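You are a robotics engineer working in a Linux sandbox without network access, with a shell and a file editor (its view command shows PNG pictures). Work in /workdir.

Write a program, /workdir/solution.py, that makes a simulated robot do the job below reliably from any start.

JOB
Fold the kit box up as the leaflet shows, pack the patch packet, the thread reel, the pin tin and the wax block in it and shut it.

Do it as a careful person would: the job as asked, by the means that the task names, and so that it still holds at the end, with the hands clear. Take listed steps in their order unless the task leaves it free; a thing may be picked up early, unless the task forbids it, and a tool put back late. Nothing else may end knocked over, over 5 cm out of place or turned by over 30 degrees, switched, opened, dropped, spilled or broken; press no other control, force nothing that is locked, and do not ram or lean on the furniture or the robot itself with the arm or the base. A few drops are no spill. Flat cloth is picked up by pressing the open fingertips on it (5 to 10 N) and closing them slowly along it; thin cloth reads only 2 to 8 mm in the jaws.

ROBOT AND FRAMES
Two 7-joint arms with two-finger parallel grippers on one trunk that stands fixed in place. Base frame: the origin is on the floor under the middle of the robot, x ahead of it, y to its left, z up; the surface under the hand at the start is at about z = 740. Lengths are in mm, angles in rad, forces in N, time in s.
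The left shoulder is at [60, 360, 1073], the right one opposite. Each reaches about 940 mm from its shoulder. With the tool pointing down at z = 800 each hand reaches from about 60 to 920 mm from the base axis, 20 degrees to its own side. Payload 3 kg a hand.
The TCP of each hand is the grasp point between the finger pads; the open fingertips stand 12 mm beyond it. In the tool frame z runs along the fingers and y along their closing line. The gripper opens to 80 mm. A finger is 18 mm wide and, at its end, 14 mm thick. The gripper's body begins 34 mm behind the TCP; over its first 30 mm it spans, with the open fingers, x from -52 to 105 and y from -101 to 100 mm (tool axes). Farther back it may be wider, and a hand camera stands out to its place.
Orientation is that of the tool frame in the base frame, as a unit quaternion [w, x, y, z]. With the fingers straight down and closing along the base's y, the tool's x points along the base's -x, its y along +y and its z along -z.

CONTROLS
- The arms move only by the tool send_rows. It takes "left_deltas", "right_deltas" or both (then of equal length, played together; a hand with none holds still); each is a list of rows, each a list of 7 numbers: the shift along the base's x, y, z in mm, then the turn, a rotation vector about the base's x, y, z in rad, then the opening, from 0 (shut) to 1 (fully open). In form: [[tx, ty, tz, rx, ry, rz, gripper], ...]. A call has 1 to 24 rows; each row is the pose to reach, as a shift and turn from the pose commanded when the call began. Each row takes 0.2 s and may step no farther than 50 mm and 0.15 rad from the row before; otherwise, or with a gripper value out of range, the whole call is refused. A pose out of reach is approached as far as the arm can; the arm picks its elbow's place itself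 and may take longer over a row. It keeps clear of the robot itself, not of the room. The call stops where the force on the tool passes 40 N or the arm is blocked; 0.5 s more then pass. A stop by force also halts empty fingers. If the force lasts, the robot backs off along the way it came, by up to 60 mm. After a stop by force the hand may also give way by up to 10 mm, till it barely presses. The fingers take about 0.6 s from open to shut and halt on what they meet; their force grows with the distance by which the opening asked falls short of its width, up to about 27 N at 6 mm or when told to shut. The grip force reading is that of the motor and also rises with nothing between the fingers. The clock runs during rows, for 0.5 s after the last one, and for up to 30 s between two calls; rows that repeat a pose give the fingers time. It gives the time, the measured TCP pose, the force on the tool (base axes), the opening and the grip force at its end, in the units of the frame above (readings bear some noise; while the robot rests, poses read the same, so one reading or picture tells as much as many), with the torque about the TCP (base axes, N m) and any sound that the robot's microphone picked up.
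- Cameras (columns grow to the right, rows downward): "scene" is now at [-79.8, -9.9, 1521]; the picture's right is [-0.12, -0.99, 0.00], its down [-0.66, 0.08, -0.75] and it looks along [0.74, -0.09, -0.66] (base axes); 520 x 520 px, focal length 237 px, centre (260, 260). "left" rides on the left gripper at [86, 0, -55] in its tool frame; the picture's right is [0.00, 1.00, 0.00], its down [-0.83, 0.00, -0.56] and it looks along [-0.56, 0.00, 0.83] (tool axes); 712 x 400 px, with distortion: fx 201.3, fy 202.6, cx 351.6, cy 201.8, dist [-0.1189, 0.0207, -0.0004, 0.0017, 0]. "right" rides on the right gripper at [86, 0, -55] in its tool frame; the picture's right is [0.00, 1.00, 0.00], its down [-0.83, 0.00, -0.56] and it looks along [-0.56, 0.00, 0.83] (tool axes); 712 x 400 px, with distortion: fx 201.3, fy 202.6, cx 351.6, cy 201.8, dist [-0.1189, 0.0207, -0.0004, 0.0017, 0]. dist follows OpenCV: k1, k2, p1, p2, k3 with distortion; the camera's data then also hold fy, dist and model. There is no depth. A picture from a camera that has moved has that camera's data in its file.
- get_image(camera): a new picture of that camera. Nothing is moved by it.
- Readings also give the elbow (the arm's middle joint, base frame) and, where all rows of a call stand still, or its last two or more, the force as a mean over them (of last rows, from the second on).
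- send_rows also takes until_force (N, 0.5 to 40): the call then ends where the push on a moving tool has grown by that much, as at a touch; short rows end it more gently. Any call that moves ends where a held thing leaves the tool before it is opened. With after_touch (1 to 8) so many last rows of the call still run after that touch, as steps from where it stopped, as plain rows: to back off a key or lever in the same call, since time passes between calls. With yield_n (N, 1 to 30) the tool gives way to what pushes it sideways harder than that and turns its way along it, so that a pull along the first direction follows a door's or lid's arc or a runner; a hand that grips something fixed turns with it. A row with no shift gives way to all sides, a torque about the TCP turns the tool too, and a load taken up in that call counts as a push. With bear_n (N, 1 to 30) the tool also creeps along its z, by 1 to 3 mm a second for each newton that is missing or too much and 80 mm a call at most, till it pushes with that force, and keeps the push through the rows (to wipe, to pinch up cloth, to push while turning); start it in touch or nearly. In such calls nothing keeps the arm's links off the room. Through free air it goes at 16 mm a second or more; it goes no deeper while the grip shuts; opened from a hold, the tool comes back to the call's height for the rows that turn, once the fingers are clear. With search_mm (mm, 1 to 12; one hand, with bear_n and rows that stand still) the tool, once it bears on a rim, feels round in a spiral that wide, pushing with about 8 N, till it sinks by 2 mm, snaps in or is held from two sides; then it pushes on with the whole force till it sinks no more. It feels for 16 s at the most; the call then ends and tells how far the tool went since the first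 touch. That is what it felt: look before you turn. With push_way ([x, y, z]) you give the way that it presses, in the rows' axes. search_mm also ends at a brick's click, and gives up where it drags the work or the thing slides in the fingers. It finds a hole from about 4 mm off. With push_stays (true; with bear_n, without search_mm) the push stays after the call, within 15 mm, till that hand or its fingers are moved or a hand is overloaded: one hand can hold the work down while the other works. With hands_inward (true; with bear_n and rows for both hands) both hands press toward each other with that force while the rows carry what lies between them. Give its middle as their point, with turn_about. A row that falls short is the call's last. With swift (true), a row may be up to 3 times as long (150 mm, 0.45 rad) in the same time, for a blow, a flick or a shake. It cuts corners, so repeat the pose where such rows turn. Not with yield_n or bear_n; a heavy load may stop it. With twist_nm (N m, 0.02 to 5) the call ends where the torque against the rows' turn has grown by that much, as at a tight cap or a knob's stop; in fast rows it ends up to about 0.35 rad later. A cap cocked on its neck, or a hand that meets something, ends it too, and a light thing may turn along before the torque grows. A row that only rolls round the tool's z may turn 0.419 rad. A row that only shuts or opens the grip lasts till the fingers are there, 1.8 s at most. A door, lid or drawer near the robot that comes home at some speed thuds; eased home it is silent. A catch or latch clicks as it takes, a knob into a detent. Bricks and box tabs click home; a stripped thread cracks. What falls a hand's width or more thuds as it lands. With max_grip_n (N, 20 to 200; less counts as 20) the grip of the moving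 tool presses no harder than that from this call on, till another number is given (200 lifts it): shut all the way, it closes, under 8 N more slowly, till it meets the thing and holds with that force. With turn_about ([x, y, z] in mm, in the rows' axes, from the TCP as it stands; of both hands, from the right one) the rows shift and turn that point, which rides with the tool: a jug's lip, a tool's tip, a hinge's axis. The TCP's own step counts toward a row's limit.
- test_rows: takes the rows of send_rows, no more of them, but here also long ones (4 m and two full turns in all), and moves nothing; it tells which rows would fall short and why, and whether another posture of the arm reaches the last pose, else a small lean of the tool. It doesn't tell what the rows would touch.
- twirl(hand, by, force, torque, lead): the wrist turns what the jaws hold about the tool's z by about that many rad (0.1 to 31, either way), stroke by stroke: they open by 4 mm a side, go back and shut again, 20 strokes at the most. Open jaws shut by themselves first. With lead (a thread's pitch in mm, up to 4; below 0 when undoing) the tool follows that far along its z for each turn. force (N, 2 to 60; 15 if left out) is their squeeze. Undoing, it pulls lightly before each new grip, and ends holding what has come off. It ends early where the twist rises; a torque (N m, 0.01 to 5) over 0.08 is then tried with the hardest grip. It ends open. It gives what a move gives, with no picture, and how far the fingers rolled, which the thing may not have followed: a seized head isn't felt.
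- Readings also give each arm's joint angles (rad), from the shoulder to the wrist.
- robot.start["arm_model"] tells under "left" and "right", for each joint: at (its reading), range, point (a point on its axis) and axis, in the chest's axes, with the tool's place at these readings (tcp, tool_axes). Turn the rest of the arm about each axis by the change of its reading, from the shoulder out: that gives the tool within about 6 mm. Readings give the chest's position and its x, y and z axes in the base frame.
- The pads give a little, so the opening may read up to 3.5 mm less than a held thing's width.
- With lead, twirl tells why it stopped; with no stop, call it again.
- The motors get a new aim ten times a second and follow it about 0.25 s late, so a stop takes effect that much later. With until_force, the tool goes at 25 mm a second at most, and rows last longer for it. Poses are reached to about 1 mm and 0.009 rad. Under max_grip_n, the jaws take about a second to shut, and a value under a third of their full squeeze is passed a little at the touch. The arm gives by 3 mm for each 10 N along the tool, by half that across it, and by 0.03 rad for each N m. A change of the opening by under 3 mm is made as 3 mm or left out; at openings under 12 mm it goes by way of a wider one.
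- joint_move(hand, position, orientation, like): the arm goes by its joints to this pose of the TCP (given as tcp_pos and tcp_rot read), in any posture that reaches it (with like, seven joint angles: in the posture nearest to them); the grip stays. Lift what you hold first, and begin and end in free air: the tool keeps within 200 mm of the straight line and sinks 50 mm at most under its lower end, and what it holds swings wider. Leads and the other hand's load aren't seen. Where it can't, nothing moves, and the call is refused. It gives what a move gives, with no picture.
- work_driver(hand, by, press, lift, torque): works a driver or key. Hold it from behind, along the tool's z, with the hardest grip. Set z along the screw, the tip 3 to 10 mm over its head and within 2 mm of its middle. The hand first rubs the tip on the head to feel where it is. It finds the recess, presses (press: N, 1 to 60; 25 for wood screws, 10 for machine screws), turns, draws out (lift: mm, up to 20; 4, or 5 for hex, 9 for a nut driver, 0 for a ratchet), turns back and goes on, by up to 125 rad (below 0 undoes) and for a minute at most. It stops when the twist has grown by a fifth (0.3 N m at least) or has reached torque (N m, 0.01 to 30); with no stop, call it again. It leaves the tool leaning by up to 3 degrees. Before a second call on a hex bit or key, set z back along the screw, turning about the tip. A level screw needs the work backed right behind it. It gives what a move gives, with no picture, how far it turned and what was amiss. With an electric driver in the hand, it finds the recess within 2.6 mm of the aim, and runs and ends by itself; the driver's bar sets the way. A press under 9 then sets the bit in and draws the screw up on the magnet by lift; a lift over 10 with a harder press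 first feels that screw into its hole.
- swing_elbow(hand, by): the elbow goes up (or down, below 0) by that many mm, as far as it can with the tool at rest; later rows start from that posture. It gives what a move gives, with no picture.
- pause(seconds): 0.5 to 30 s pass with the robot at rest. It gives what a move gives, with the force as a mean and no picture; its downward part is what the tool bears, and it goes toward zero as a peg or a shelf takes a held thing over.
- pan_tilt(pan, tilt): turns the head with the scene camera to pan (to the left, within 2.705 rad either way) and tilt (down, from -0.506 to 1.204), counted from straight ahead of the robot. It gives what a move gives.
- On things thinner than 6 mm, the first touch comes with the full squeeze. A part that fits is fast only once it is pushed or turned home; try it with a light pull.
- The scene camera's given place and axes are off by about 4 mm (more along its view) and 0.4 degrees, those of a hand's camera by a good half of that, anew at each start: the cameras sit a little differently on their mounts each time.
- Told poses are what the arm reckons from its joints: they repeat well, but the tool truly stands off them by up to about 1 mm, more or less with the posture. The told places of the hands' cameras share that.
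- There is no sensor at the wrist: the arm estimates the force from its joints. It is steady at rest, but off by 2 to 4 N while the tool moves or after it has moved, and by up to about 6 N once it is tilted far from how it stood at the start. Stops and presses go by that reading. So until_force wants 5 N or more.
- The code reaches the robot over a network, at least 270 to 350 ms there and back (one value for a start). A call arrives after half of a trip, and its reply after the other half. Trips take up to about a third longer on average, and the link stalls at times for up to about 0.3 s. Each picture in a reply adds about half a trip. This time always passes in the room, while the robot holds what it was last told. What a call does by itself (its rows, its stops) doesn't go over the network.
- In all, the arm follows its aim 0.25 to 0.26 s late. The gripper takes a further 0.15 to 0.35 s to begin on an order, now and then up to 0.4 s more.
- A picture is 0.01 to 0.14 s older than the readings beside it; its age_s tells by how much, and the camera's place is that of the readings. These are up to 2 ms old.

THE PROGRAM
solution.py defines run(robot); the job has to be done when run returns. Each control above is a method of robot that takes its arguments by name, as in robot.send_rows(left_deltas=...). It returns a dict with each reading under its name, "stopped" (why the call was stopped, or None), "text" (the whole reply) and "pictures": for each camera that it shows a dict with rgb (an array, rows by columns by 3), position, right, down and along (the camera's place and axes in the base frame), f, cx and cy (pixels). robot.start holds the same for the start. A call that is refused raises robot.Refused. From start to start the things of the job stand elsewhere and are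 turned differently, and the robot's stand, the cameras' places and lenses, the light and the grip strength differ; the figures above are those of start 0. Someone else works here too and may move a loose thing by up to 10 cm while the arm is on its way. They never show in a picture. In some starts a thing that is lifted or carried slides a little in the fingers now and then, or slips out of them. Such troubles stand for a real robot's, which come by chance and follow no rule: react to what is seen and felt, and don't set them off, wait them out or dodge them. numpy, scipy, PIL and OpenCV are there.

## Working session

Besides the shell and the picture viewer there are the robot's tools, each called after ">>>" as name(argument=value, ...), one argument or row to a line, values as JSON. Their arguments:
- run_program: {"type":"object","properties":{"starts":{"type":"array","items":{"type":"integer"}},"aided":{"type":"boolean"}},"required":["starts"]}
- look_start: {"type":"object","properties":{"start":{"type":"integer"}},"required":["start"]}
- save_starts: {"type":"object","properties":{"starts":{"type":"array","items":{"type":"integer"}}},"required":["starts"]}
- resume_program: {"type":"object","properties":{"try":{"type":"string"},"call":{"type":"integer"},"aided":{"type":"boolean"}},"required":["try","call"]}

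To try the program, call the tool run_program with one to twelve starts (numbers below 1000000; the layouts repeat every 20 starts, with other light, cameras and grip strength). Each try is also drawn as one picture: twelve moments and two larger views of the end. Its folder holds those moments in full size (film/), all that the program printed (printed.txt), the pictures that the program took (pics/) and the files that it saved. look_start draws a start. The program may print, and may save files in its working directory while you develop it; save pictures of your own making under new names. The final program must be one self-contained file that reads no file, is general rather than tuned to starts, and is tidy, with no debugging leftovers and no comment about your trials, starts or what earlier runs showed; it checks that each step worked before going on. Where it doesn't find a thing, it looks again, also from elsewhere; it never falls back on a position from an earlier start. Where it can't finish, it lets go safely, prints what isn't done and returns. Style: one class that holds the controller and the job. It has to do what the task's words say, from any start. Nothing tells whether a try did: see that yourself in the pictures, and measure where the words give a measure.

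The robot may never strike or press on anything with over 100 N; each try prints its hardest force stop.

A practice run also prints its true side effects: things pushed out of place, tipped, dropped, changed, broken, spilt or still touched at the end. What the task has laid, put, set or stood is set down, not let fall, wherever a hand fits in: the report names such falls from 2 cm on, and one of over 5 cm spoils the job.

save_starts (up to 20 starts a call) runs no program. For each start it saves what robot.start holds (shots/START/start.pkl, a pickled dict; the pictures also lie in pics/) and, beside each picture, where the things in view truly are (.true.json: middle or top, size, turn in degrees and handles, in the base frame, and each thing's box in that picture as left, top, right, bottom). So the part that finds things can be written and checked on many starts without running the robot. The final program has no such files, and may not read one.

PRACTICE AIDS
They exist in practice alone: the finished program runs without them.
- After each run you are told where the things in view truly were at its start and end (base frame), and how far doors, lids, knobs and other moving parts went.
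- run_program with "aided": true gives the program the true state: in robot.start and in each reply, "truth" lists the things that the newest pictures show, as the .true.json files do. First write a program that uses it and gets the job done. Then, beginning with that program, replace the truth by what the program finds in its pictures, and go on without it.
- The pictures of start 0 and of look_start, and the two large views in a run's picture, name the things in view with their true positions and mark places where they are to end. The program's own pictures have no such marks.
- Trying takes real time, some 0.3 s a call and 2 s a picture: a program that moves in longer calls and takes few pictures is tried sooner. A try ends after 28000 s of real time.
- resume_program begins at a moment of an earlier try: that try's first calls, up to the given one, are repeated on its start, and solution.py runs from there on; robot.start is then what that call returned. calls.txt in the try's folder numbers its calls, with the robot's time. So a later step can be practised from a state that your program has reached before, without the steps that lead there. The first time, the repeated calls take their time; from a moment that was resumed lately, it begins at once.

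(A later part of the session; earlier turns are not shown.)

View /workdir/v/a.png

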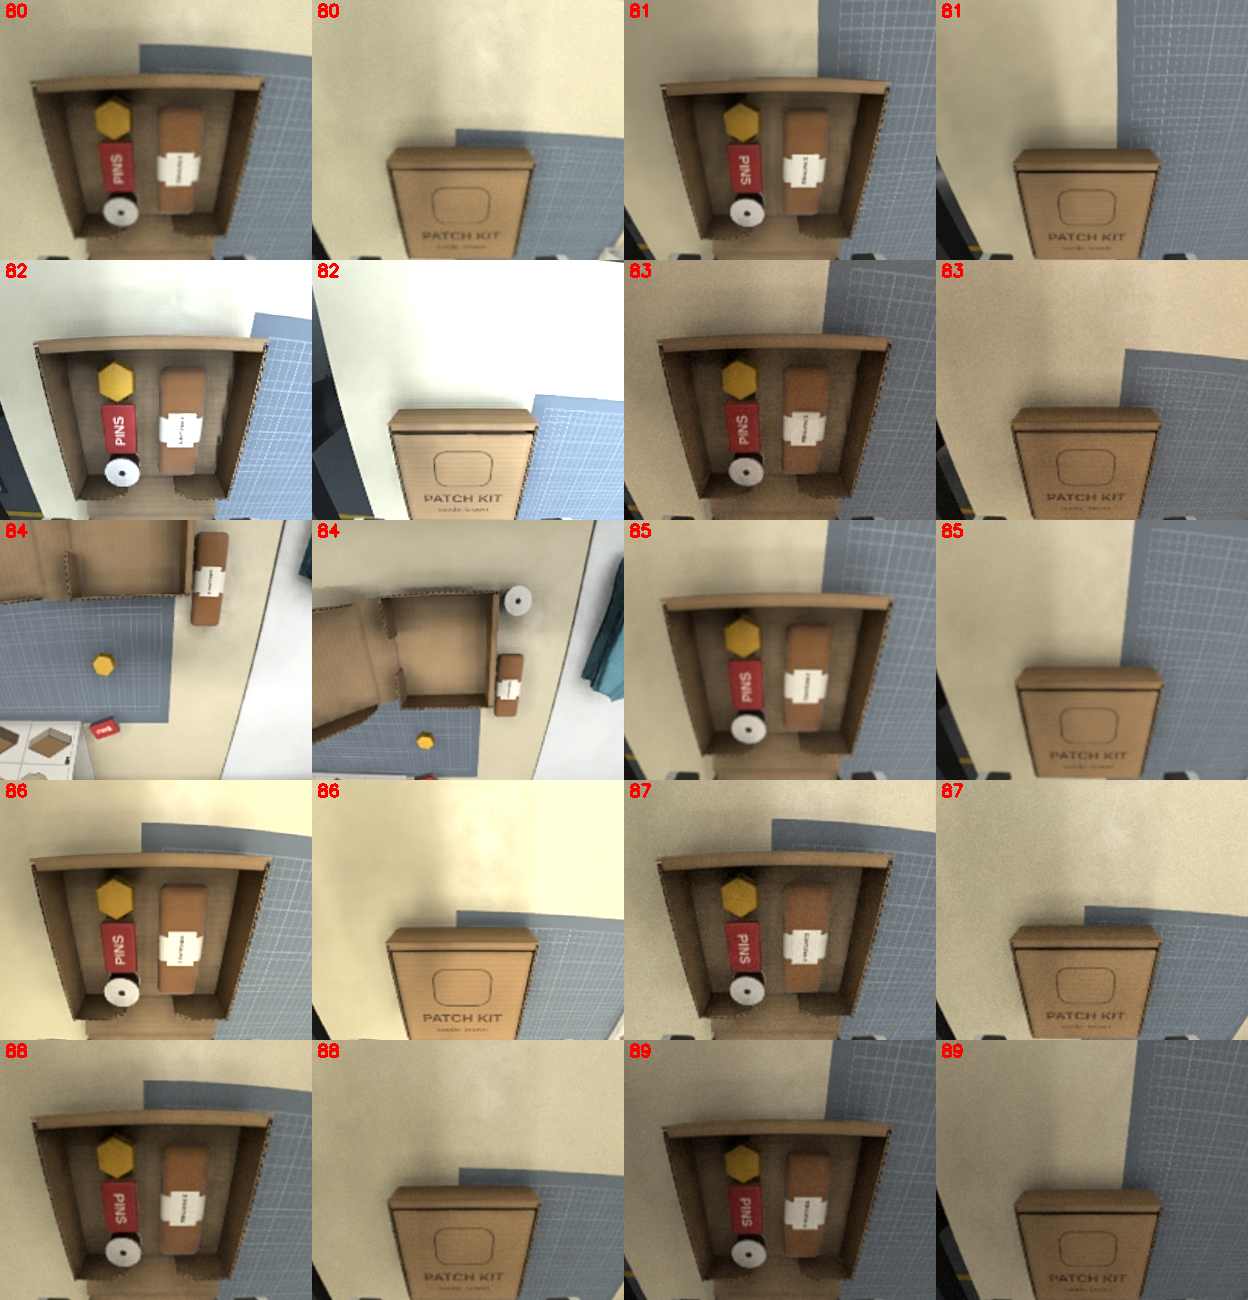

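```bash
cd /workdir && cmp main.py solution.py && wc main.py && sed -n 1,420p main.py
```

```text
 1570 10249 82942 main.py
"""Fold the kit box, pack the four things in it and shut it.

Box frame: X to the box's right, Y towards its lid, Z up from the table; mm and degrees.
A place is (x, y, yaw) on the table. A hand pose is (x, y, z, azimuth of the hand's camera,
lean towards x, lean towards y, opening); with no lean the fingers point straight down.
"""
import itertools
import re
from collections import namedtuple

import cv2
import numpy as np
from scipy.ndimage import maximum_filter1d
from scipy.spatial.transform import Rotation

L, R = 'left', 'right'
OTHER = {L: R, R: L}
SIGN = {L: -1, R: 1}                # side of the box
TABLE = 740.0
SHOULDER = {L: (60, 360, 1073), R: (60, -360, 1073)}
WRIST_MIDDLE = {L: -45, R: 45}      # camera azimuth at mid wrist travel, from the way to the shoulder
WRIST_BACK, WRIST_ASIDE = 207, 88   # the wrist's place from the TCP
WRIST_NEAR, WRIST_FAR, WRIST_FARTHEST, WRIST_TURN = 245, 692, 714, 150
ELBOW_OUT = (-1.45, 0.87, 1.45, 2.35, -1.08, 1.03)      # joint angles for a hand straight ahead of its shoulder
TIP, TIP_CORNER, PAD = (0, 0, 12), (-9, 0, 12), (0, 0, 6)
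FINGER = 14                         # from the shut pads to a finger's back
SKIM = 0.7                          # fingertip height that just clears the table
HOVER = 105                         # fingertip height that clears the walls
CARRY, OVER_WALL = 14, 68           # heights of a held thing's underside
IN_BOX = 9.5                        # fingertip height at which the palm just clears the walls
BEFORE_BOX = -195                   # Y at which a held thing is raised to cross the front wall
LIFTED = 17                         # a finger gets under a panel that stands at this angle

FRONT_STATION = (490, -135, 180)    # both arms reach the sides and the front wall here
BACK_STATION = (480, 45, 180)       # and the lid here
BENCH = (280, 1000, -480, 560)      # x and y range in which things are looked for

MID = 1.5                           # creases lie in the middle of the card
FRONT_THICKNESS = 9.2               # of the front wall, the ears and the inner wall together
WALL, SIDE_X, EAR_Y, FLOOR_Y, LID_X, LID_Y, FLAP_Y = 51, 86.5, 78.3, 81.6, 82, 132.6, 286
LID = FLAP_Y - LID_Y

# A grip on a thing: the hand's azimuth in the thing's frame, the width held, the hand's lean, the play of each
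# open jaw, the shift from the thing's middle, and the height of the fingertips over its underside.
Grip = namedtuple('Grip', 'azimuth width lean play shift gap')

# A way in which a thing can lie. looks: its convex parts by colour; grips: the hand's azimuth in the thing's
# frame, the width held, and how far off the middle it may be held.
Lie = namedtuple('Lie', 'solid symmetry looks grips')


def cos(degrees):
    return np.cos(np.radians(degrees))


def sin(degrees):
    return np.sin(np.radians(degrees))


def wrap(degrees):
    return (degrees + 180) % 360 - 180


def way(degrees):
    return np.array([cos(degrees), sin(degrees)])


def turn(vector):
    """Rotation matrix of a rotation vector in degrees."""
    return cv2.Rodrigues(np.radians(np.array(vector, float)))[0]


def tool_axes(pose):
    return turn([-pose[5], pose[4], 0]) @ turn([0, 0, pose[3]]) @ np.diag([1.0, -1, -1])


def placed(points, place, height=0):
    """Points of a thing's own frame, in the base frame."""
    return np.asarray(points, float) @ turn([0, 0, place[2]]).T + (place[0], place[1], TABLE + height)


def local(points, place):
    """Points of the base frame, in a thing's own frame."""
    return (np.asarray(points, float) - (place[0], place[1], TABLE)) @ turn([0, 0, place[2]])


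def between(a, b, share):
    """The place that lies so far along from place a to place b."""
    return np.array(a) + share * np.array([b[0] - a[0], b[1] - a[1], wrap(b[2] - a[2])])


def around(place, span):
    return place[0] - span, place[0] + span, place[1] - span, place[1] + span


def prism(outline, low, high):
    return np.array([(x, y, z) for z in (low, high) for x, y in outline], float)


def cuboid(x0, x1, y0, y1, z0, z1):
    return prism([(x0, y0), (x1, y0), (x1, y1), (x0, y1)], z0, z1)


def ring(radius, corners):
    return [radius * way(90 + 360 * k / corners) for k in range(corners)]


def wheel(outline, thickness, axle):
    """A prism that lies on its rim, with its axis along y at this height."""
    return prism(outline, -thickness / 2, thickness / 2)[:, (1, 2, 0)] + (0, 0, axle)


def edge_points(solid, spacing=5):
    """Points along the edges of a prism's two faces."""
    return np.vstack([np.linspace(a, b, int(np.linalg.norm(b - a) / spacing) + 2)
                      for face in np.split(solid, 2) for a, b in zip(face, np.roll(face, 1, axis=0))])


def sample(image, pixels):
    return cv2.remap(image, pixels.astype(np.float32), None, cv2.INTER_LINEAR)


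def hand_solids(opening):
    """The gripper as boxes in the tool frame: body, back block, camera, wrist and fingers."""
    solids = [cuboid(-32, 32, -100, 100, -125, -34), cuboid(-52, 0, -16, 16, -100, -45),
              cuboid(0, 105, -22, 22, -100, -49), cuboid(-60, 60, -70, 70, -300, -125)]
    for s in (1, -1):
        pad = opening / 2
        solids += [cuboid(-9, 9, s * pad, s * (pad + 14), -6, 12),
                   cuboid(-9, 9, s * (pad + 2), s * (pad + 20), -20, -6),
                   cuboid(-9, 9, s * (pad + 6), s * (pad + 26), -34, -20)]
    return solids


def box_panels():
    """Panel name: (parent, point on its crease, crease axis, outline as it lies flat)."""
    def rect(half, y0, y1):
        return [(-half, y0), (half, y0), (half, y1), (-half, y1)]

    panels = {
        'floor': (None, None, None, rect(SIDE_X, -FLOOR_Y, FLOOR_Y)),
        'front wall': ('floor', (0, -FLOOR_Y), (-1, 0), rect(87.5, -LID_Y - 1, -FLOOR_Y)),
        'wall top': ('front wall', (0, -LID_Y), (-1, 0), rect(83, -140.3, -LID_Y)),
        'inner wall': ('wall top', (0, -139.3), (-1, 0), rect(82.5, -188.5, -139.3)),
        'back wall': ('floor', (0, FLOOR_Y), (1, 0), rect(86, FLOOR_Y, LID_Y)),
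        'lid': ('back wall', (0, LID_Y), (1, 0), rect(LID_X, LID_Y, FLAP_Y)),
        'lid flap': ('lid', (0, FLAP_Y), (1, 0), [(-77, FLAP_Y), (77, FLAP_Y), (65, 328), (-65, 328)]),
    }
    side = np.array([(SIDE_X, -EAR_Y), (137.5, -EAR_Y), (137.5, EAR_Y), (SIDE_X, EAR_Y)])
    ear = np.array([(89.3, EAR_Y), (135.7, EAR_Y), (135.7, 118), (125.8, 138), (89.3, 138)])
    wing = np.array([(LID_X, 139), (93, 142), (103, 150), (113, 163), (125, 186), (125, 262.5), (LID_X, 279)])
    for name, s in SIGN.items():
        panels[name + ' side'] = ('floor', (s * SIDE_X, 0), (0, -s), side * (s, 1))
        panels[name + ' front ear'] = (name + ' side', (0, -EAR_Y), (-1, 0), ear * (s, -1))
        panels[name + ' back ear'] = (name + ' side', (0, EAR_Y), (1, 0), ear * (s, 1))
        panels[name + ' lid wing'] = ('lid', (s * LID_X, 0), (0, -s), wing * (s, 1))
    return panels


PANELS = box_panels()

# Panels that are raised by their cut edge: outward way, distance of the crease, length.
EDGES = {'right side': (way(0), SIDE_X, 51.3), 'left side': (way(180), SIDE_X, 51.3),
         'right lid wing': (way(0), LID_X, 43), 'left lid wing': (way(180), LID_X, 43),
         'inner wall': (way(270), LID_Y, 54.9), 'lid flap': (way(90), FLAP_Y, 42)}

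LABEL = [(-13.5, -22), (13.5, -22), (17.5, -12), (17.5, 12), (13.5, 22), (-13.5, 22), (-17.5, 12), (-17.5, -12)]
PACKET = Lie(cuboid(-62.5, 62.5, -23, 23, 0, 20), 180,
             {'pale': [prism(LABEL, 4, 20)],
              'brown': [cuboid(-61, -16, -21, 21, 4, 17.5), cuboid(16, 61, -21, 21, 4, 17.5)]},
             [(0, 46, 25), (180, 46, 25)])
REEL = Lie(prism(ring(20, 18), 0, 28), 20,
           {'pale': [prism(ring(20, 18), 26.5, 28)], 'dark': [prism(ring(2, 4), 27, 28)]},
           [(azimuth, 40, 0) for azimuth in range(0, 360, 20)])
TIN = Lie(cuboid(-29, 29, -18, 18, 0, 19), 180, {'red': [cuboid(-29, 29, -18, 18, 14, 19)]},
          [(0, 36, 17), (180, 36, 17), (90, 58, 0), (270, 58, 0)])
WAX = Lie(prism(ring(20.8, 6), 0, 18), 60, {'yellow': [prism(ring(19.5, 6), 1, 18)]},
          [(azimuth, 36, 0) for azimuth in range(30, 360, 60)])

# How each thing lies, and how it may come to lie if it slips from the fingers: upside down or on its side.
THINGS = {
    'patch packet': [PACKET],
    'thread reel': [
        REEL, REEL._replace(looks={'pale': REEL.looks['pale']}),
        Lie(wheel(ring(20, 18), 28, 20), 180, {'thread': [wheel(ring(18, 12), 24, 20)]},
            [(90, 38, 0), (270, 38, 0), (0, 28, 0), (180, 28, 0)])],
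    'pin tin': [
        TIN, TIN._replace(looks={'metal': [cuboid(-28, 28, -17, 17, 17, 19)]}),
        Lie(cuboid(-29, 29, -9.5, 9.5, 0, 36), 360,
            {'red': [cuboid(-29, 29, 4, 9.5, 0, 36)], 'metal': [cuboid(-27, 27, -9.5, 4, 33, 35)]},
            [(0, 19, 17), (180, 19, 17), *TIN.grips[2:]])],
    'wax block': [
        WAX,
        Lie(wheel(ring(20.8, 6), 18, 18), 180, {'yellow': [wheel(ring(19.5, 6), 17, 18)]}, [(0, 18, 0), (180, 18, 0)])],
}

# X and Y where a thing is lowered into the box, and the Y to which it is then slid.
SLOTS = {'patch packet': (-32, 2, 6), 'thread reel': (33, 35, 56), 'pin tin': (33, -18, 6), 'wax block': (33, -47, -45)}

# The leaflet leans on a stand; it is known by the three brown figures in its lowest row.
LEAFLET_STAND = np.array([(x, y, z) for y in (-212, 212) for x, z in ((0, 0), (193, 0), (135, 265), (125, 265))], float)
LEAFLET_FIGURES = [np.array([(up * sin(27), y, up * cos(27)) for y, up in figure]) for figure in (
    [(195, 60), (154, 87), (105, 66), (145, 38)],
    [(77, 58), (32, 91), (-28, 67), (-26, 50), (17, 16), (76, 42)],
    [(-93, 14), (-93, 83), (-157, 83), (-157, 14)])]


class KitBoxJob:
    """Drives both arms and does the job. A step that goes wrong raises RuntimeError."""

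    def __init__(self, robot):
        self.robot = robot
        self.reply = robot.start
        self.aim = {}                               # commanded pose of each hand
        for hand in (L, R):
            self.aim[hand] = self.measured(hand)
        self.pins = {L: False, R: False}            # whether a hand pins the box
        self.gripped = {L: None, R: None}           # what a hand has in its jaws
        self.clicks = 0                             # how many have been heard
        self.mount = {camera: np.zeros(6) for camera in (L, R, 'scene')}
        self.card_colour = {}                       # the card's colour in each camera
        self.box = None                             # place of the box
        self.fold = dict.fromkeys(PANELS, 0.0)      # angle of each crease
        self.things = {}                            # place of each thing
        self.lie = {name: lies[0] for name, lies in THINGS.items()}
        self.upset = set()                          # things that may lie otherwise by now
        self.leaflet = None                         # place of the middle of its foot
        self.bare = None                            # map of the room on the table, in mm
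        self.clutter = np.zeros((0, 3))             # points on other things

    # ---- Moving ----

    def wrist_middle(self, hand, position):
        """The azimuth at which the wrist is in the middle of its travel."""
        x, y = np.subtract(SHOULDER[hand][:2], position[:2])
        return np.degrees(np.arctan2(y, x)) % 360 + WRIST_MIDDLE[hand]

    def stretch(self, hand, pose):
        """The distance from shoulder to wrist."""
        x, y, z = (pose[:3] - SHOULDER[hand]) @ tool_axes(pose)
        return np.hypot(np.hypot(x, y) - WRIST_ASIDE, z - WRIST_BACK)

    def reaches(self, hand, pose, far=WRIST_FAR):
        return WRIST_NEAR < self.stretch(hand, pose) < far and abs(pose[3] - self.wrist_middle(hand, pose)) < WRIST_TURN

    def measured(self, hand):
        w, x, y, z = self.reply[hand + '_tcp_rot']
        axes = Rotation.from_quat([x, y, z, w]).as_matrix()
        position = np.array(self.reply[hand + '_tcp_pos'], float)
        back = -axes[:, 2]
        lean = back[:2] / max(np.hypot(*back[:2]), 1e-9) * np.degrees(np.arccos(np.clip(back[2], -1, 1)))
        camera = turn([lean[1], -lean[0], 0]) @ axes[:, 0]
        near = self.aim[hand][3] if hand in self.aim else self.wrist_middle(hand, position)
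        azimuth = near + wrap(np.degrees(np.arctan2(camera[1], camera[0])) - near)
        return np.array([*position, azimuth, *lean, self.reply[hand + '_width']])

    def force(self, hand):
        return np.array(self.reply[hand + '_contact_force'], float)

    def at(self, hand, x, y, z, azimuth, opening=0, lean=(0, 0), point=TIP, place=None):
        """The pose that puts a point of the tool at x, y, z of a place's frame (by default the box's)."""
        place = self.box if place is None else place
        position = placed((x, y, z), place)
        middle = self.wrist_middle(hand, position)
        pose = np.array([*position, middle + wrap(azimuth + place[2] - middle),
                         *(turn([0, 0, place[2]])[:2, :2] @ lean), opening])
        pose[:3] -= tool_axes(pose) @ point
        return pose

    def changed(self, pose, height=None, rise=0, opening=None):
        pose = pose.copy()
        pose[2] = (pose[2] if height is None else TABLE + TIP[2] + height) + rise
        pose[6] = pose[6] if opening is None else opening
        return pose

    def move(self, ways, step=40, turn_step=7.4, **options):
        """Take the hands through their lists of poses together."""
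        rows = {}
        for hand, poses in ways.items():
            rows[hand], a = [], self.aim[hand]
            for b in poses:
                d = b - a
                size = max(np.linalg.norm(d[:3]) / step, (abs(d[3]) + np.hypot(d[4], d[5])) / turn_step)
                rows[hand] += list(np.linspace(a, b, max(1, int(np.ceil(size - 1e-6))) + 1)[1:])
                a = b
        count, done = max(map(len, rows.values())), 0
        rows = {hand: (poses + [poses[-1]] * count)[:count] for hand, poses in rows.items()}
        while done < count:
            aims = dict(self.aim)
            self.send({hand: poses[done:done + 24] for hand, poses in rows.items()}, options)
            self.clicks += (self.reply.get('heard') or '').count('click')
            stop = self.reply['stopped']
            if not stop:
                done += 24
                continue
            self.aim = {hand: np.array([*self.measured(hand)[:6], self.aim[hand][6]]) for hand in (L, R)}
            if 'held thing left' in stop and not any(self.gripped.values()):
                # Card that slides on between the fingers is no mishap.
                done += min(int(re.search(r'row (\d+)', stop)[1]), count - done - 1)
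                rows = {hand: rows.get(hand, [aims[hand]] * count) for hand in (L, R)}
            elif 'until_force' in options and 'held thing left' not in stop:
                break
            else:
                raise RuntimeError(stop)

    def send(self, rows, options):
        call = {}
        for hand, poses in rows.items():
            a = self.aim[hand]
            call[hand + '_deltas'] = [
                [*map(float, b[:3] - a[:3]),
                 *map(float, Rotation.from_matrix(tool_axes(b) @ tool_axes(a).T).as_rotvec()),
                 float(np.clip(b[6] / 80, 0, 1))] for b in poses]
        self.reply = self.robot.send_rows(**call, **options)
        self.aim.update({hand: poses[-1].copy() for hand, poses in rows.items()})

    def fly(self, hand, poses, step=40):
        """Move through free air, and make up for it if the arm ends off its aim."""
        self.move({hand: poses}, step)
        for _ in range(2):
            now = self.measured(hand)
            if np.abs(now - poses[-1])[:6].max() < 1.6:
                return
            self.aim[hand][:6] = now[:6]
            self.move({hand: poses[-1:]}, 20)
        if np.abs(self.measured(hand) - poses[-1])[:6].max() > 6:
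            self.aim[hand][:6] = self.measured(hand)[:6]
            raise RuntimeError(f'the {hand} hand falls short of its aim')

    def rise(self, hand, height=HOVER):
        if self.pins[hand]:
            self.pins[hand] = False
            self.move({hand: [self.changed(self.aim[hand], rise=14)]}, 4)
        if self.aim[hand][2] < TABLE + height:
            self.move({hand: [self.changed(self.aim[hand], height)]})

    def travel(self, hand, *poses):
        """Leave the work upwards and go through these poses."""
        self.rise(hand)
        self.fly(hand, list(poses))

    def aside(self, hand, pose):
        """The pose, shifted to the hand's own side."""
        pose = self.changed(pose, 150)
        pose[1] = np.clip(pose[1] + np.sign(SHOULDER[hand][1]) * 180, -470, 470)
        pose[0] = np.clip(pose[0], 460, 520)
        return pose

    def elbow_out(self, hand):
        """How far the elbow is swung from the top to the arm's own side, in degrees."""
        x, y, _ = self.aim[hand][:3] - SHOULDER[hand]
        elbow = np.subtract(self.reply[hand + '_elbow'], SHOULDER[hand])
        out = np.sign(SHOULDER[hand][1]) * (x * elbow[1] - y * elbow[0]) / np.hypot(x, y)
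        return np.degrees(np.arctan2(out, elbow[2]))

    def set_elbow_out(self, hand, pose):
        """Go to a pose by the joints, into the posture with the elbow out."""
        x, y, _ = pose[:3] - SHOULDER[hand]
        side = np.sign(SHOULDER[hand][1])
        like = [*ELBOW_OUT, float(side * np.radians(pose[3] - self.wrist_middle(hand, pose)))]
        like[0] -= float(side * np.arctan2(y, x))
        orientation = np.roll(Rotation.from_matrix(tool_axes(pose)).as_quat(), 1)
        self.reply = self.robot.joint_move(hand=hand, position=pose[:3].tolist(),
                                           orientation=orientation.tolist(), like=like)
        self.aim[hand] = np.array([*pose[:6], self.aim[hand][6]])

    def stand_by(self, hand, pose):
        """Wait beside a pose with the elbow out, which keeps the two wrists apart."""
        self.travel(hand, self.aside(hand, pose))
        if self.elbow_out(hand) < 35:
            self.set_elbow_out(hand, self.aim[hand])

    def resting(self, hand):
        return self.at(hand, 0, 0, 240, 0, 80, place=(450, np.sign(SHOULDER[hand][1]) * 430, 180))

    def rest(self, hand):
        """Put a hand at its own side, out of the other's way and the head camera's view."""
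        pose = self.resting(hand)
        if np.abs(pose - self.aim[hand]).max() > 1:
            self.travel(hand, *([self.aside(hand, self.aim[hand])] if self.aim[hand][2] < pose[2] - 50 else []), pose)

    def unwind(self):
        """Bring back a shoulder or wrist that has flipped over, since it has little travel left there."""
        for hand in (L, R):
            angles = self.reply[hand + '_joint angles']
            if angles[2] < -0.8 or angles[5] < 0:
                self.rise(hand, 240)
                self.rest(OTHER[hand])
                self.set_elbow_out(hand, self.resting(hand))

    def set_jaws(self, hand, opening, **options):
        """Open or shut the jaws and wait till they stand still; returns their width."""
        width = np.inf
        for _ in range(4):
            self.move({hand: [self.changed(self.aim[hand], opening=opening)] * 2}, **options)
            before, width = width, self.reply[hand + '_width']
            if abs(width - opening) < 1.5 or abs(width - before) < 0.7:
                break
        return width

    def pin(self, hand, x, y, azimuth, opening=0, lean=(0, 0), z=3, force=23):
        """Pin the box to the table with the fingertips."""
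        def over(height):
            return self.at(hand, x, y, z + height, azimuth, opening, lean)

        self.stand_by(hand, over(0))
        self.fly(hand, [over(max(55, HOVER - z))])
        self.move({hand: [over(9)]}, 25)
        idle = self.force(hand)[2]
        self.pins[hand] = True
        trial = force / 4
        self.move({hand: [over(height) for height in (6, 4, 2.8, 2, 1.4, 0.8, 0.2, -0.4, -1)]
                   + [over(-trial * share) for share in (0.33, 0.5, 0.75, 1)]})
        depth = np.clip(trial * force / max(self.force(hand)[2] - idle, 1), 3, 12)
        self.move({hand: [over(-depth)]}, 2)
        if self.force(hand)[2] - idle < force / 3:
            raise RuntimeError(f'the {hand} hand does not bear on the box')

    def set_up(self, hand, spot, *pin):
        """Bring a hand over its spot (x, y, azimuth), pin the box with the other and look at it."""
```

```bash
cd /workdir && ls && ls runs | tail -5 && ls runs/091* | head -40 && cat dev.py mk.py
```

```text
G
L
S
TL
blk.py
blk2.py
blk3.py
bundle.py
c1.py
c2.py
cal.py
ck.pkl
ck.py
col.py
cr2.py
crop.py
dev.py
drop.py
ds.py
eg.py
ends.py
fake.py
fl.py
ih.py
kin.py
ld.py
ld2.py
lf.py
lk.py
lo.pkl
lo.py
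lo2.py
lo3.py
log.txt
m.py
main.py
mk.py
moves.txt
mp.py
mv.py
old
ov.py
pe.py
pics
pv.py
q.py
rect.py
rl.py
runs
se.py
shots
solution.py
st.py
start0
sw.py
sw2.py
t1.py
t2.py
t3.py
t4.py
t5.py
t_drop.py
t_pinch.py
ta.py
tabs.py
tc.py
th.py
tl.py
ts.py
tv.py
v
v69.py
wd.py
world.pkl
091_start85
091_start86
091_start87
091_start88
091_start89
runs/091_start80:
calls.txt
film
film.png
pics
printed.txt
solution.py

runs/091_start81:
calls.txt
film
film.png
pics
printed.txt
solution.py

runs/091_start82:
calls.txt
film
film.png
pics
printed.txt
solution.py

runs/091_start83:
calls.txt
film
film.png
pics
printed.txt
solution.py

runs/091_start84:
calls.txt
film
film.png
pics
printed.txt
solution.py



# ---- development only ----
import pickle, base64, zlib, time, inspect, traceback
np.set_printoptions(precision=1, suppress=True, linewidth=250)
STATE, OPT = '@STATE@', '@OPT@'
LOG, MOV = open('log.txt', 'w'), open('moves.txt', 'w')


def log(*a, to=(LOG, MOV)):
    for f in to:
        f.write(' '.join(' '.join(map(str, a)).replace('[ ', '[').replace('. ', ' ').replace('.]', ']').split()) + '\n'); f.flush()


def print(*a):
    log('!!', *a)


def short(n):
    return ''.join(w[0] for w in n.split()).upper()


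class Spy:
    def __init__(s, robot):
        s.robot, s.start, s.Refused, s.T, s.t, s.last = robot, robot.start, robot.Refused, {}, robot.start['t'], []
        s.note(robot.start)

    def note(s, r):
        s.t = r.get('t', s.t)
        s.last = r.get('truth', s.last)
        s.T.update({t['name']: t for t in s.last})

    def __getattr__(s, name):
        def call(**k):
            r = getattr(s.robot, name)(**k)
            s.note(r)
            return r
        return call


class Dev(KitBoxJob):
    pics, states, sends, tag = [], [], [], ''

    def true(s, n):
        t = s.robot.T.get(n)
        return None if t is None else np.array([*t['centre'][:2], t['yaw']])

    def folds(s):
        return ' '.join(f"{short(t['name'][8:])}{t['now']:.0f}" for t in s.robot.last if t['name'].startswith('kit box ') and abs(t.get('now', 0)) > 2)

    def err(s, p, n, sym=360):
        t = s.true(n)
        if t is None or p is None:
            return None
        e = p - t
        e[2] = (e[2] + sym / 2) % sym - sym / 2
        return e

    def where(s):
        return '<'.join(f'{f.function}:{f.lineno}' for f in [f for f in inspect.stack(0)[2:9] if f.function not in ('move', 'fly', 'travel', 'rise', 'attempt', 'run', 'look', 'view', 'picture', 'set_jaws')][:2])

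    def send(s, rows, options):
        super().send(rows, options)
        r, o = s.reply, []
        box = s.true('kit box') if s.robot.last else s.box
        box = np.zeros(3) if box is None else box
        B = turn([0, 0, -box[2]])
        for h in (L, R):
            if h in rows or s.pins[h]:
                m = s.measured(h)
                o.append(f"{h[0]}{local(m[:3] + tool_axes(m) @ TIP, box)} e{(B @ (m - s.aim[h])[:3])} F{(B @ s.force(h)).round()} w{r[h + '_width']} g{r[h + '_grasp_force']:.0f}")
                if h in rows and (np.abs(m - s.aim[h])[:3].max() > 12 or np.abs(m - s.aim[h])[3:6].max() > 4) and not r['stopped']:
                    log('  off', s.where(), h, (m - s.aim[h])[:6], to=[LOG])
        s.sends.append(dict(tag=s.tag, where=s.where(), t=r['t'], hands=list(rows), q={h: r[h + '_joint angles'] for h in (L, R)}, aim={h: s.aim[h].copy() for h in (L, R)},
                            m={h: s.measured(h) for h in (L, R)}, stop=r['stopped'], now={t['name']: t.get('now') for t in s.robot.last}))
        log(f"{r['t']:.1f}", s.where(), *o, r['stopped'] or '', r.get('heard') or '', '|', box, s.folds(), to=[MOV])
        if r['stopped'] or r.get('heard'):
            log('  ', f"{r['t']:.1f}", s.where(), (r['stopped'] or '')[:60], r.get('heard') or '', to=[LOG])

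    def stand_by(s, hand, pose):
        t = s.robot.t
        super().stand_by(hand, pose)
        log('  stand_by', hand, f'{s.robot.t - t:.1f}s elbow {s.elbow_out(hand):.0f}', np.array(s.reply[hand + '_joint angles']), (s.measured(hand) - s.aim[hand])[:6], s.reply['stopped'] or '', to=[MOV])

    def pin(s, hand, *a, **k):
        super().pin(hand, *a, **k)
        log(f'  elb {s.elbow_out(L):.0f}/{s.elbow_out(R):.0f}', to=[MOV])

    def state(s):
        return pickle.dumps({**{k: v for k, v in s.__dict__.items() if k not in ('robot', 'reply', 'bare', 'clutter', 'lie')},
                             'lies': {n: [l is s.lie[n] for l in THINGS[n]].index(True) for n in THINGS}})

    def picture(s, camera):
        p = super().picture(camera)
        s.pics.append(dict(cam=camera, tag=s.tag, where=s.where(), position=p['position'], state=s.state(), T=dict(s.robot.T), seen=[t['name'] for t in s.robot.last],
                           reply={k: v for k, v in s.reply.items() if k not in ('pictures', 'text', 'truth')}))
        return p

    def fit(s, *a, **k):
        r = super().fit(*a, **k)
        s.share = r[1]
        return r

    def fit_box(s, view, place, *a, **k):
        ok = super().fit_box(view, place, *a, **k)
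        e = s.err(s.box, 'kit box')
        bad = not ok or (e is not None and (np.abs(e[:2]).max() > 3 or abs(e[2]) > 1.5))
        log(f'  p{len(s.pics) - 1} box', e if e is not None else s.box, f'{s.share:.2f}', '' if ok else 'NOFIT', to=(LOG, MOV) if bad else [MOV])
        if OPT.get('trust') and e is not None and s.mount[L].any() and (not ok or np.abs(e).max() > 3):
            s.box, ok = s.true('kit box'), True
        return ok

    def angle(s, view, panel, *a):
        seen, t = super().angle(view, panel, *a), s.robot.T.get('kit box ' + panel, {}).get('now')
        if panel == 'inner wall' and t is not None:
            t = round(t + s.robot.T['kit box wall top']['now'], 1)
        log(f'  p{len(s.pics) - 1} {short(panel)} {seen:.0f}/{t}')
        if OPT.get('trust') and t is not None:
            seen = s.fold[panel] = t
        return seen

    def sighting(s, views, name, lie, area):
        r = super().sighting(views, name, lie, area)
        log(f'  p{len(s.pics) - 1} {name} lie{[l is lie for l in THINGS[name]].index(True)} {r[0]:.2f}', s.err(r[1], name, lie.symmetry), to=[MOV])
        return r

    def find_thing(s, views, name, *a):
        ok = super().find_thing(views, name, *a)
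        e, k, tilt = s.err(s.things.get(name), name, min(180, s.lie[name].symmetry)), [l is s.lie[name] for l in THINGS[name]].index(True), s.robot.T.get(name, {}).get('tilt', 0)
        bad = not ok or k or 10 < tilt < 170 or (e is not None and (np.abs(e[:2]).max() > 3 or (abs(e[2]) > 6 and name[0] == 'p')))
        log(f'  p{len(s.pics) - 1} {name}', s.things.get(name), e, f'LIE{k}/{tilt}' if k or tilt > 10 else '', '' if ok else 'NOT SEEN', to=(LOG, MOV) if bad else [MOV])
        return ok

    def seat(s, view, name, grip):
        r, t, m = super().seat(view, name, grip), s.robot.T.get(name), s.measured(L)
        log(f'  p{len(s.pics) - 1} seat {r[0]:.1f} {s.share:.2f}', '' if t is None else (np.array(t['centre']) - m[:3]) @ tool_axes(m), '' if t is None else t['tilt'])
        return r

    def find_perch(s, name):
        import builtins
        best = []
        globals()['max'] = lambda *a, **k: best.append(builtins.max(*a, **k)) or best[-1]
        try:
            r = super().find_perch(name)
        finally:
            del globals()['max']
        (sure, p), t = best[-1], s.robot.T.get(name)
        log(f'  p{len(s.pics) - 1} perch', r is not None, p, f'{sure:.2f}', *([] if t is None else ['true', local(t['centre'], s.true('kit box')), 'seen', local(s.perched(s.lie[name].solid.mean(0), p), s.true('kit box')), t['tilt']]))
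        return r

    def attempt(s, step, *a, **k):
        s.tag = step.__name__ + ' ' + ' '.join(map(str, a))
        s.states.append(dict(tag=s.tag, t=s.robot.t, index=s.index, state=s.state(), more=dict(bare=s.bare, clutter=s.clutter)))
        pickle.dump(s.states, open('states.pkl', 'wb'))
        if s.index == OPT.get('stop'):
            raise SystemExit
        log(f'#{s.index} t={s.robot.t:.0f} {s.tag}')
        ok = super().attempt(step, *a, **{**k, **OPT.get('attempt', {})})
        s.index += 1
        if step.__name__ == 'calibrate':
            log('   mount', s.mount[a[0]], s.err(s.box, 'kit box'), f'{s.share:.2f}')
        elif step.__name__ == 'pack' and s.robot.last:
            log('  ', *[f"{n[:3]}{local((*t['centre'][:2], t['centre'][2]), s.true('kit box'))} y{wrap(t['yaw'] - s.true('kit box')[2]):.0f} t{t['tilt']}" for n, t in s.robot.T.items() if n in THINGS and s.in_box(t['centre'])])
        elif step.__name__ != 'rest':
            log('  ', s.true('kit box') if s.robot.last else s.box, s.folds())
        pickle.dump(s.pics, open('pics.pkl', 'wb'))
        return ok

    index = 0

    def steps(s):
        return super().steps()[s.index:]


def run(robot):
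    job = Dev(Spy(robot))
    if STATE:
        aim = job.aim
        job.__dict__.update(pickle.loads(zlib.decompress(base64.b64decode(STATE))))
        if np.abs(aim[L] - job.aim[L])[:3].max() > 20:
            job.aim = aim
        job.lie.update({n: THINGS[n][k] for n, k in job.__dict__.get('lies', {}).items()})
    try:
        exec(OPT.get('code', 'job.run()'), {**globals(), 'job': job, 'self': job})
    except SystemExit:
        pass
    except Exception:
        LOG.write(''.join(traceback.format_exc().splitlines(True)[-9:]))
    pickle.dump(job.pics, open('pics.pkl', 'wb'))
    pickle.dump(job.sends, open('sends.pkl', 'wb'))
    LOG.flush()
"""mk.py [trust] [stop=N] [tries=N] [from=RUN:INDEX] [code=FILE] -> solution.py (dev build)"""
import sys,glob,pickle,base64,zlib
opt={}; state=''
for a in sys.argv[1:]:
    k,_,v=a.partition('=')
    if k=='trust': opt[k]=1
    elif k=='stop': opt[k]=int(v)
    elif k=='tries': opt['attempt']={'tries':int(v)}
    elif k=='code': opt[k]=open(v).read()
    elif k=='from':
        run,i=v.split(':'); d=glob.glob(f'runs/{run}*')[0]; S=[s for s in pickle.load(open(d+'/states.pkl','rb')) if s['index']==int(i)][0]
        st={**pickle.loads(S['state']),**S['more'],'index':int(i)}; state=base64.b64encode(zlib.compress(pickle.dumps(st))).decode()
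        call=[l.split() for l in open(d+'/calls.txt')]; c=min(call,key=lambda l:abs(float(l[1])-S['t']))
        print('resume',d[5:],'call',c,S['tag'],S['t'])
m=open('main.py').read(); m=m[:m.index('def run(robot)')]
open('solution.py','w').write(m+open('dev.py').read().replace("'@STATE@'",repr(state)).replace("'@OPT@'",repr(opt)))
```

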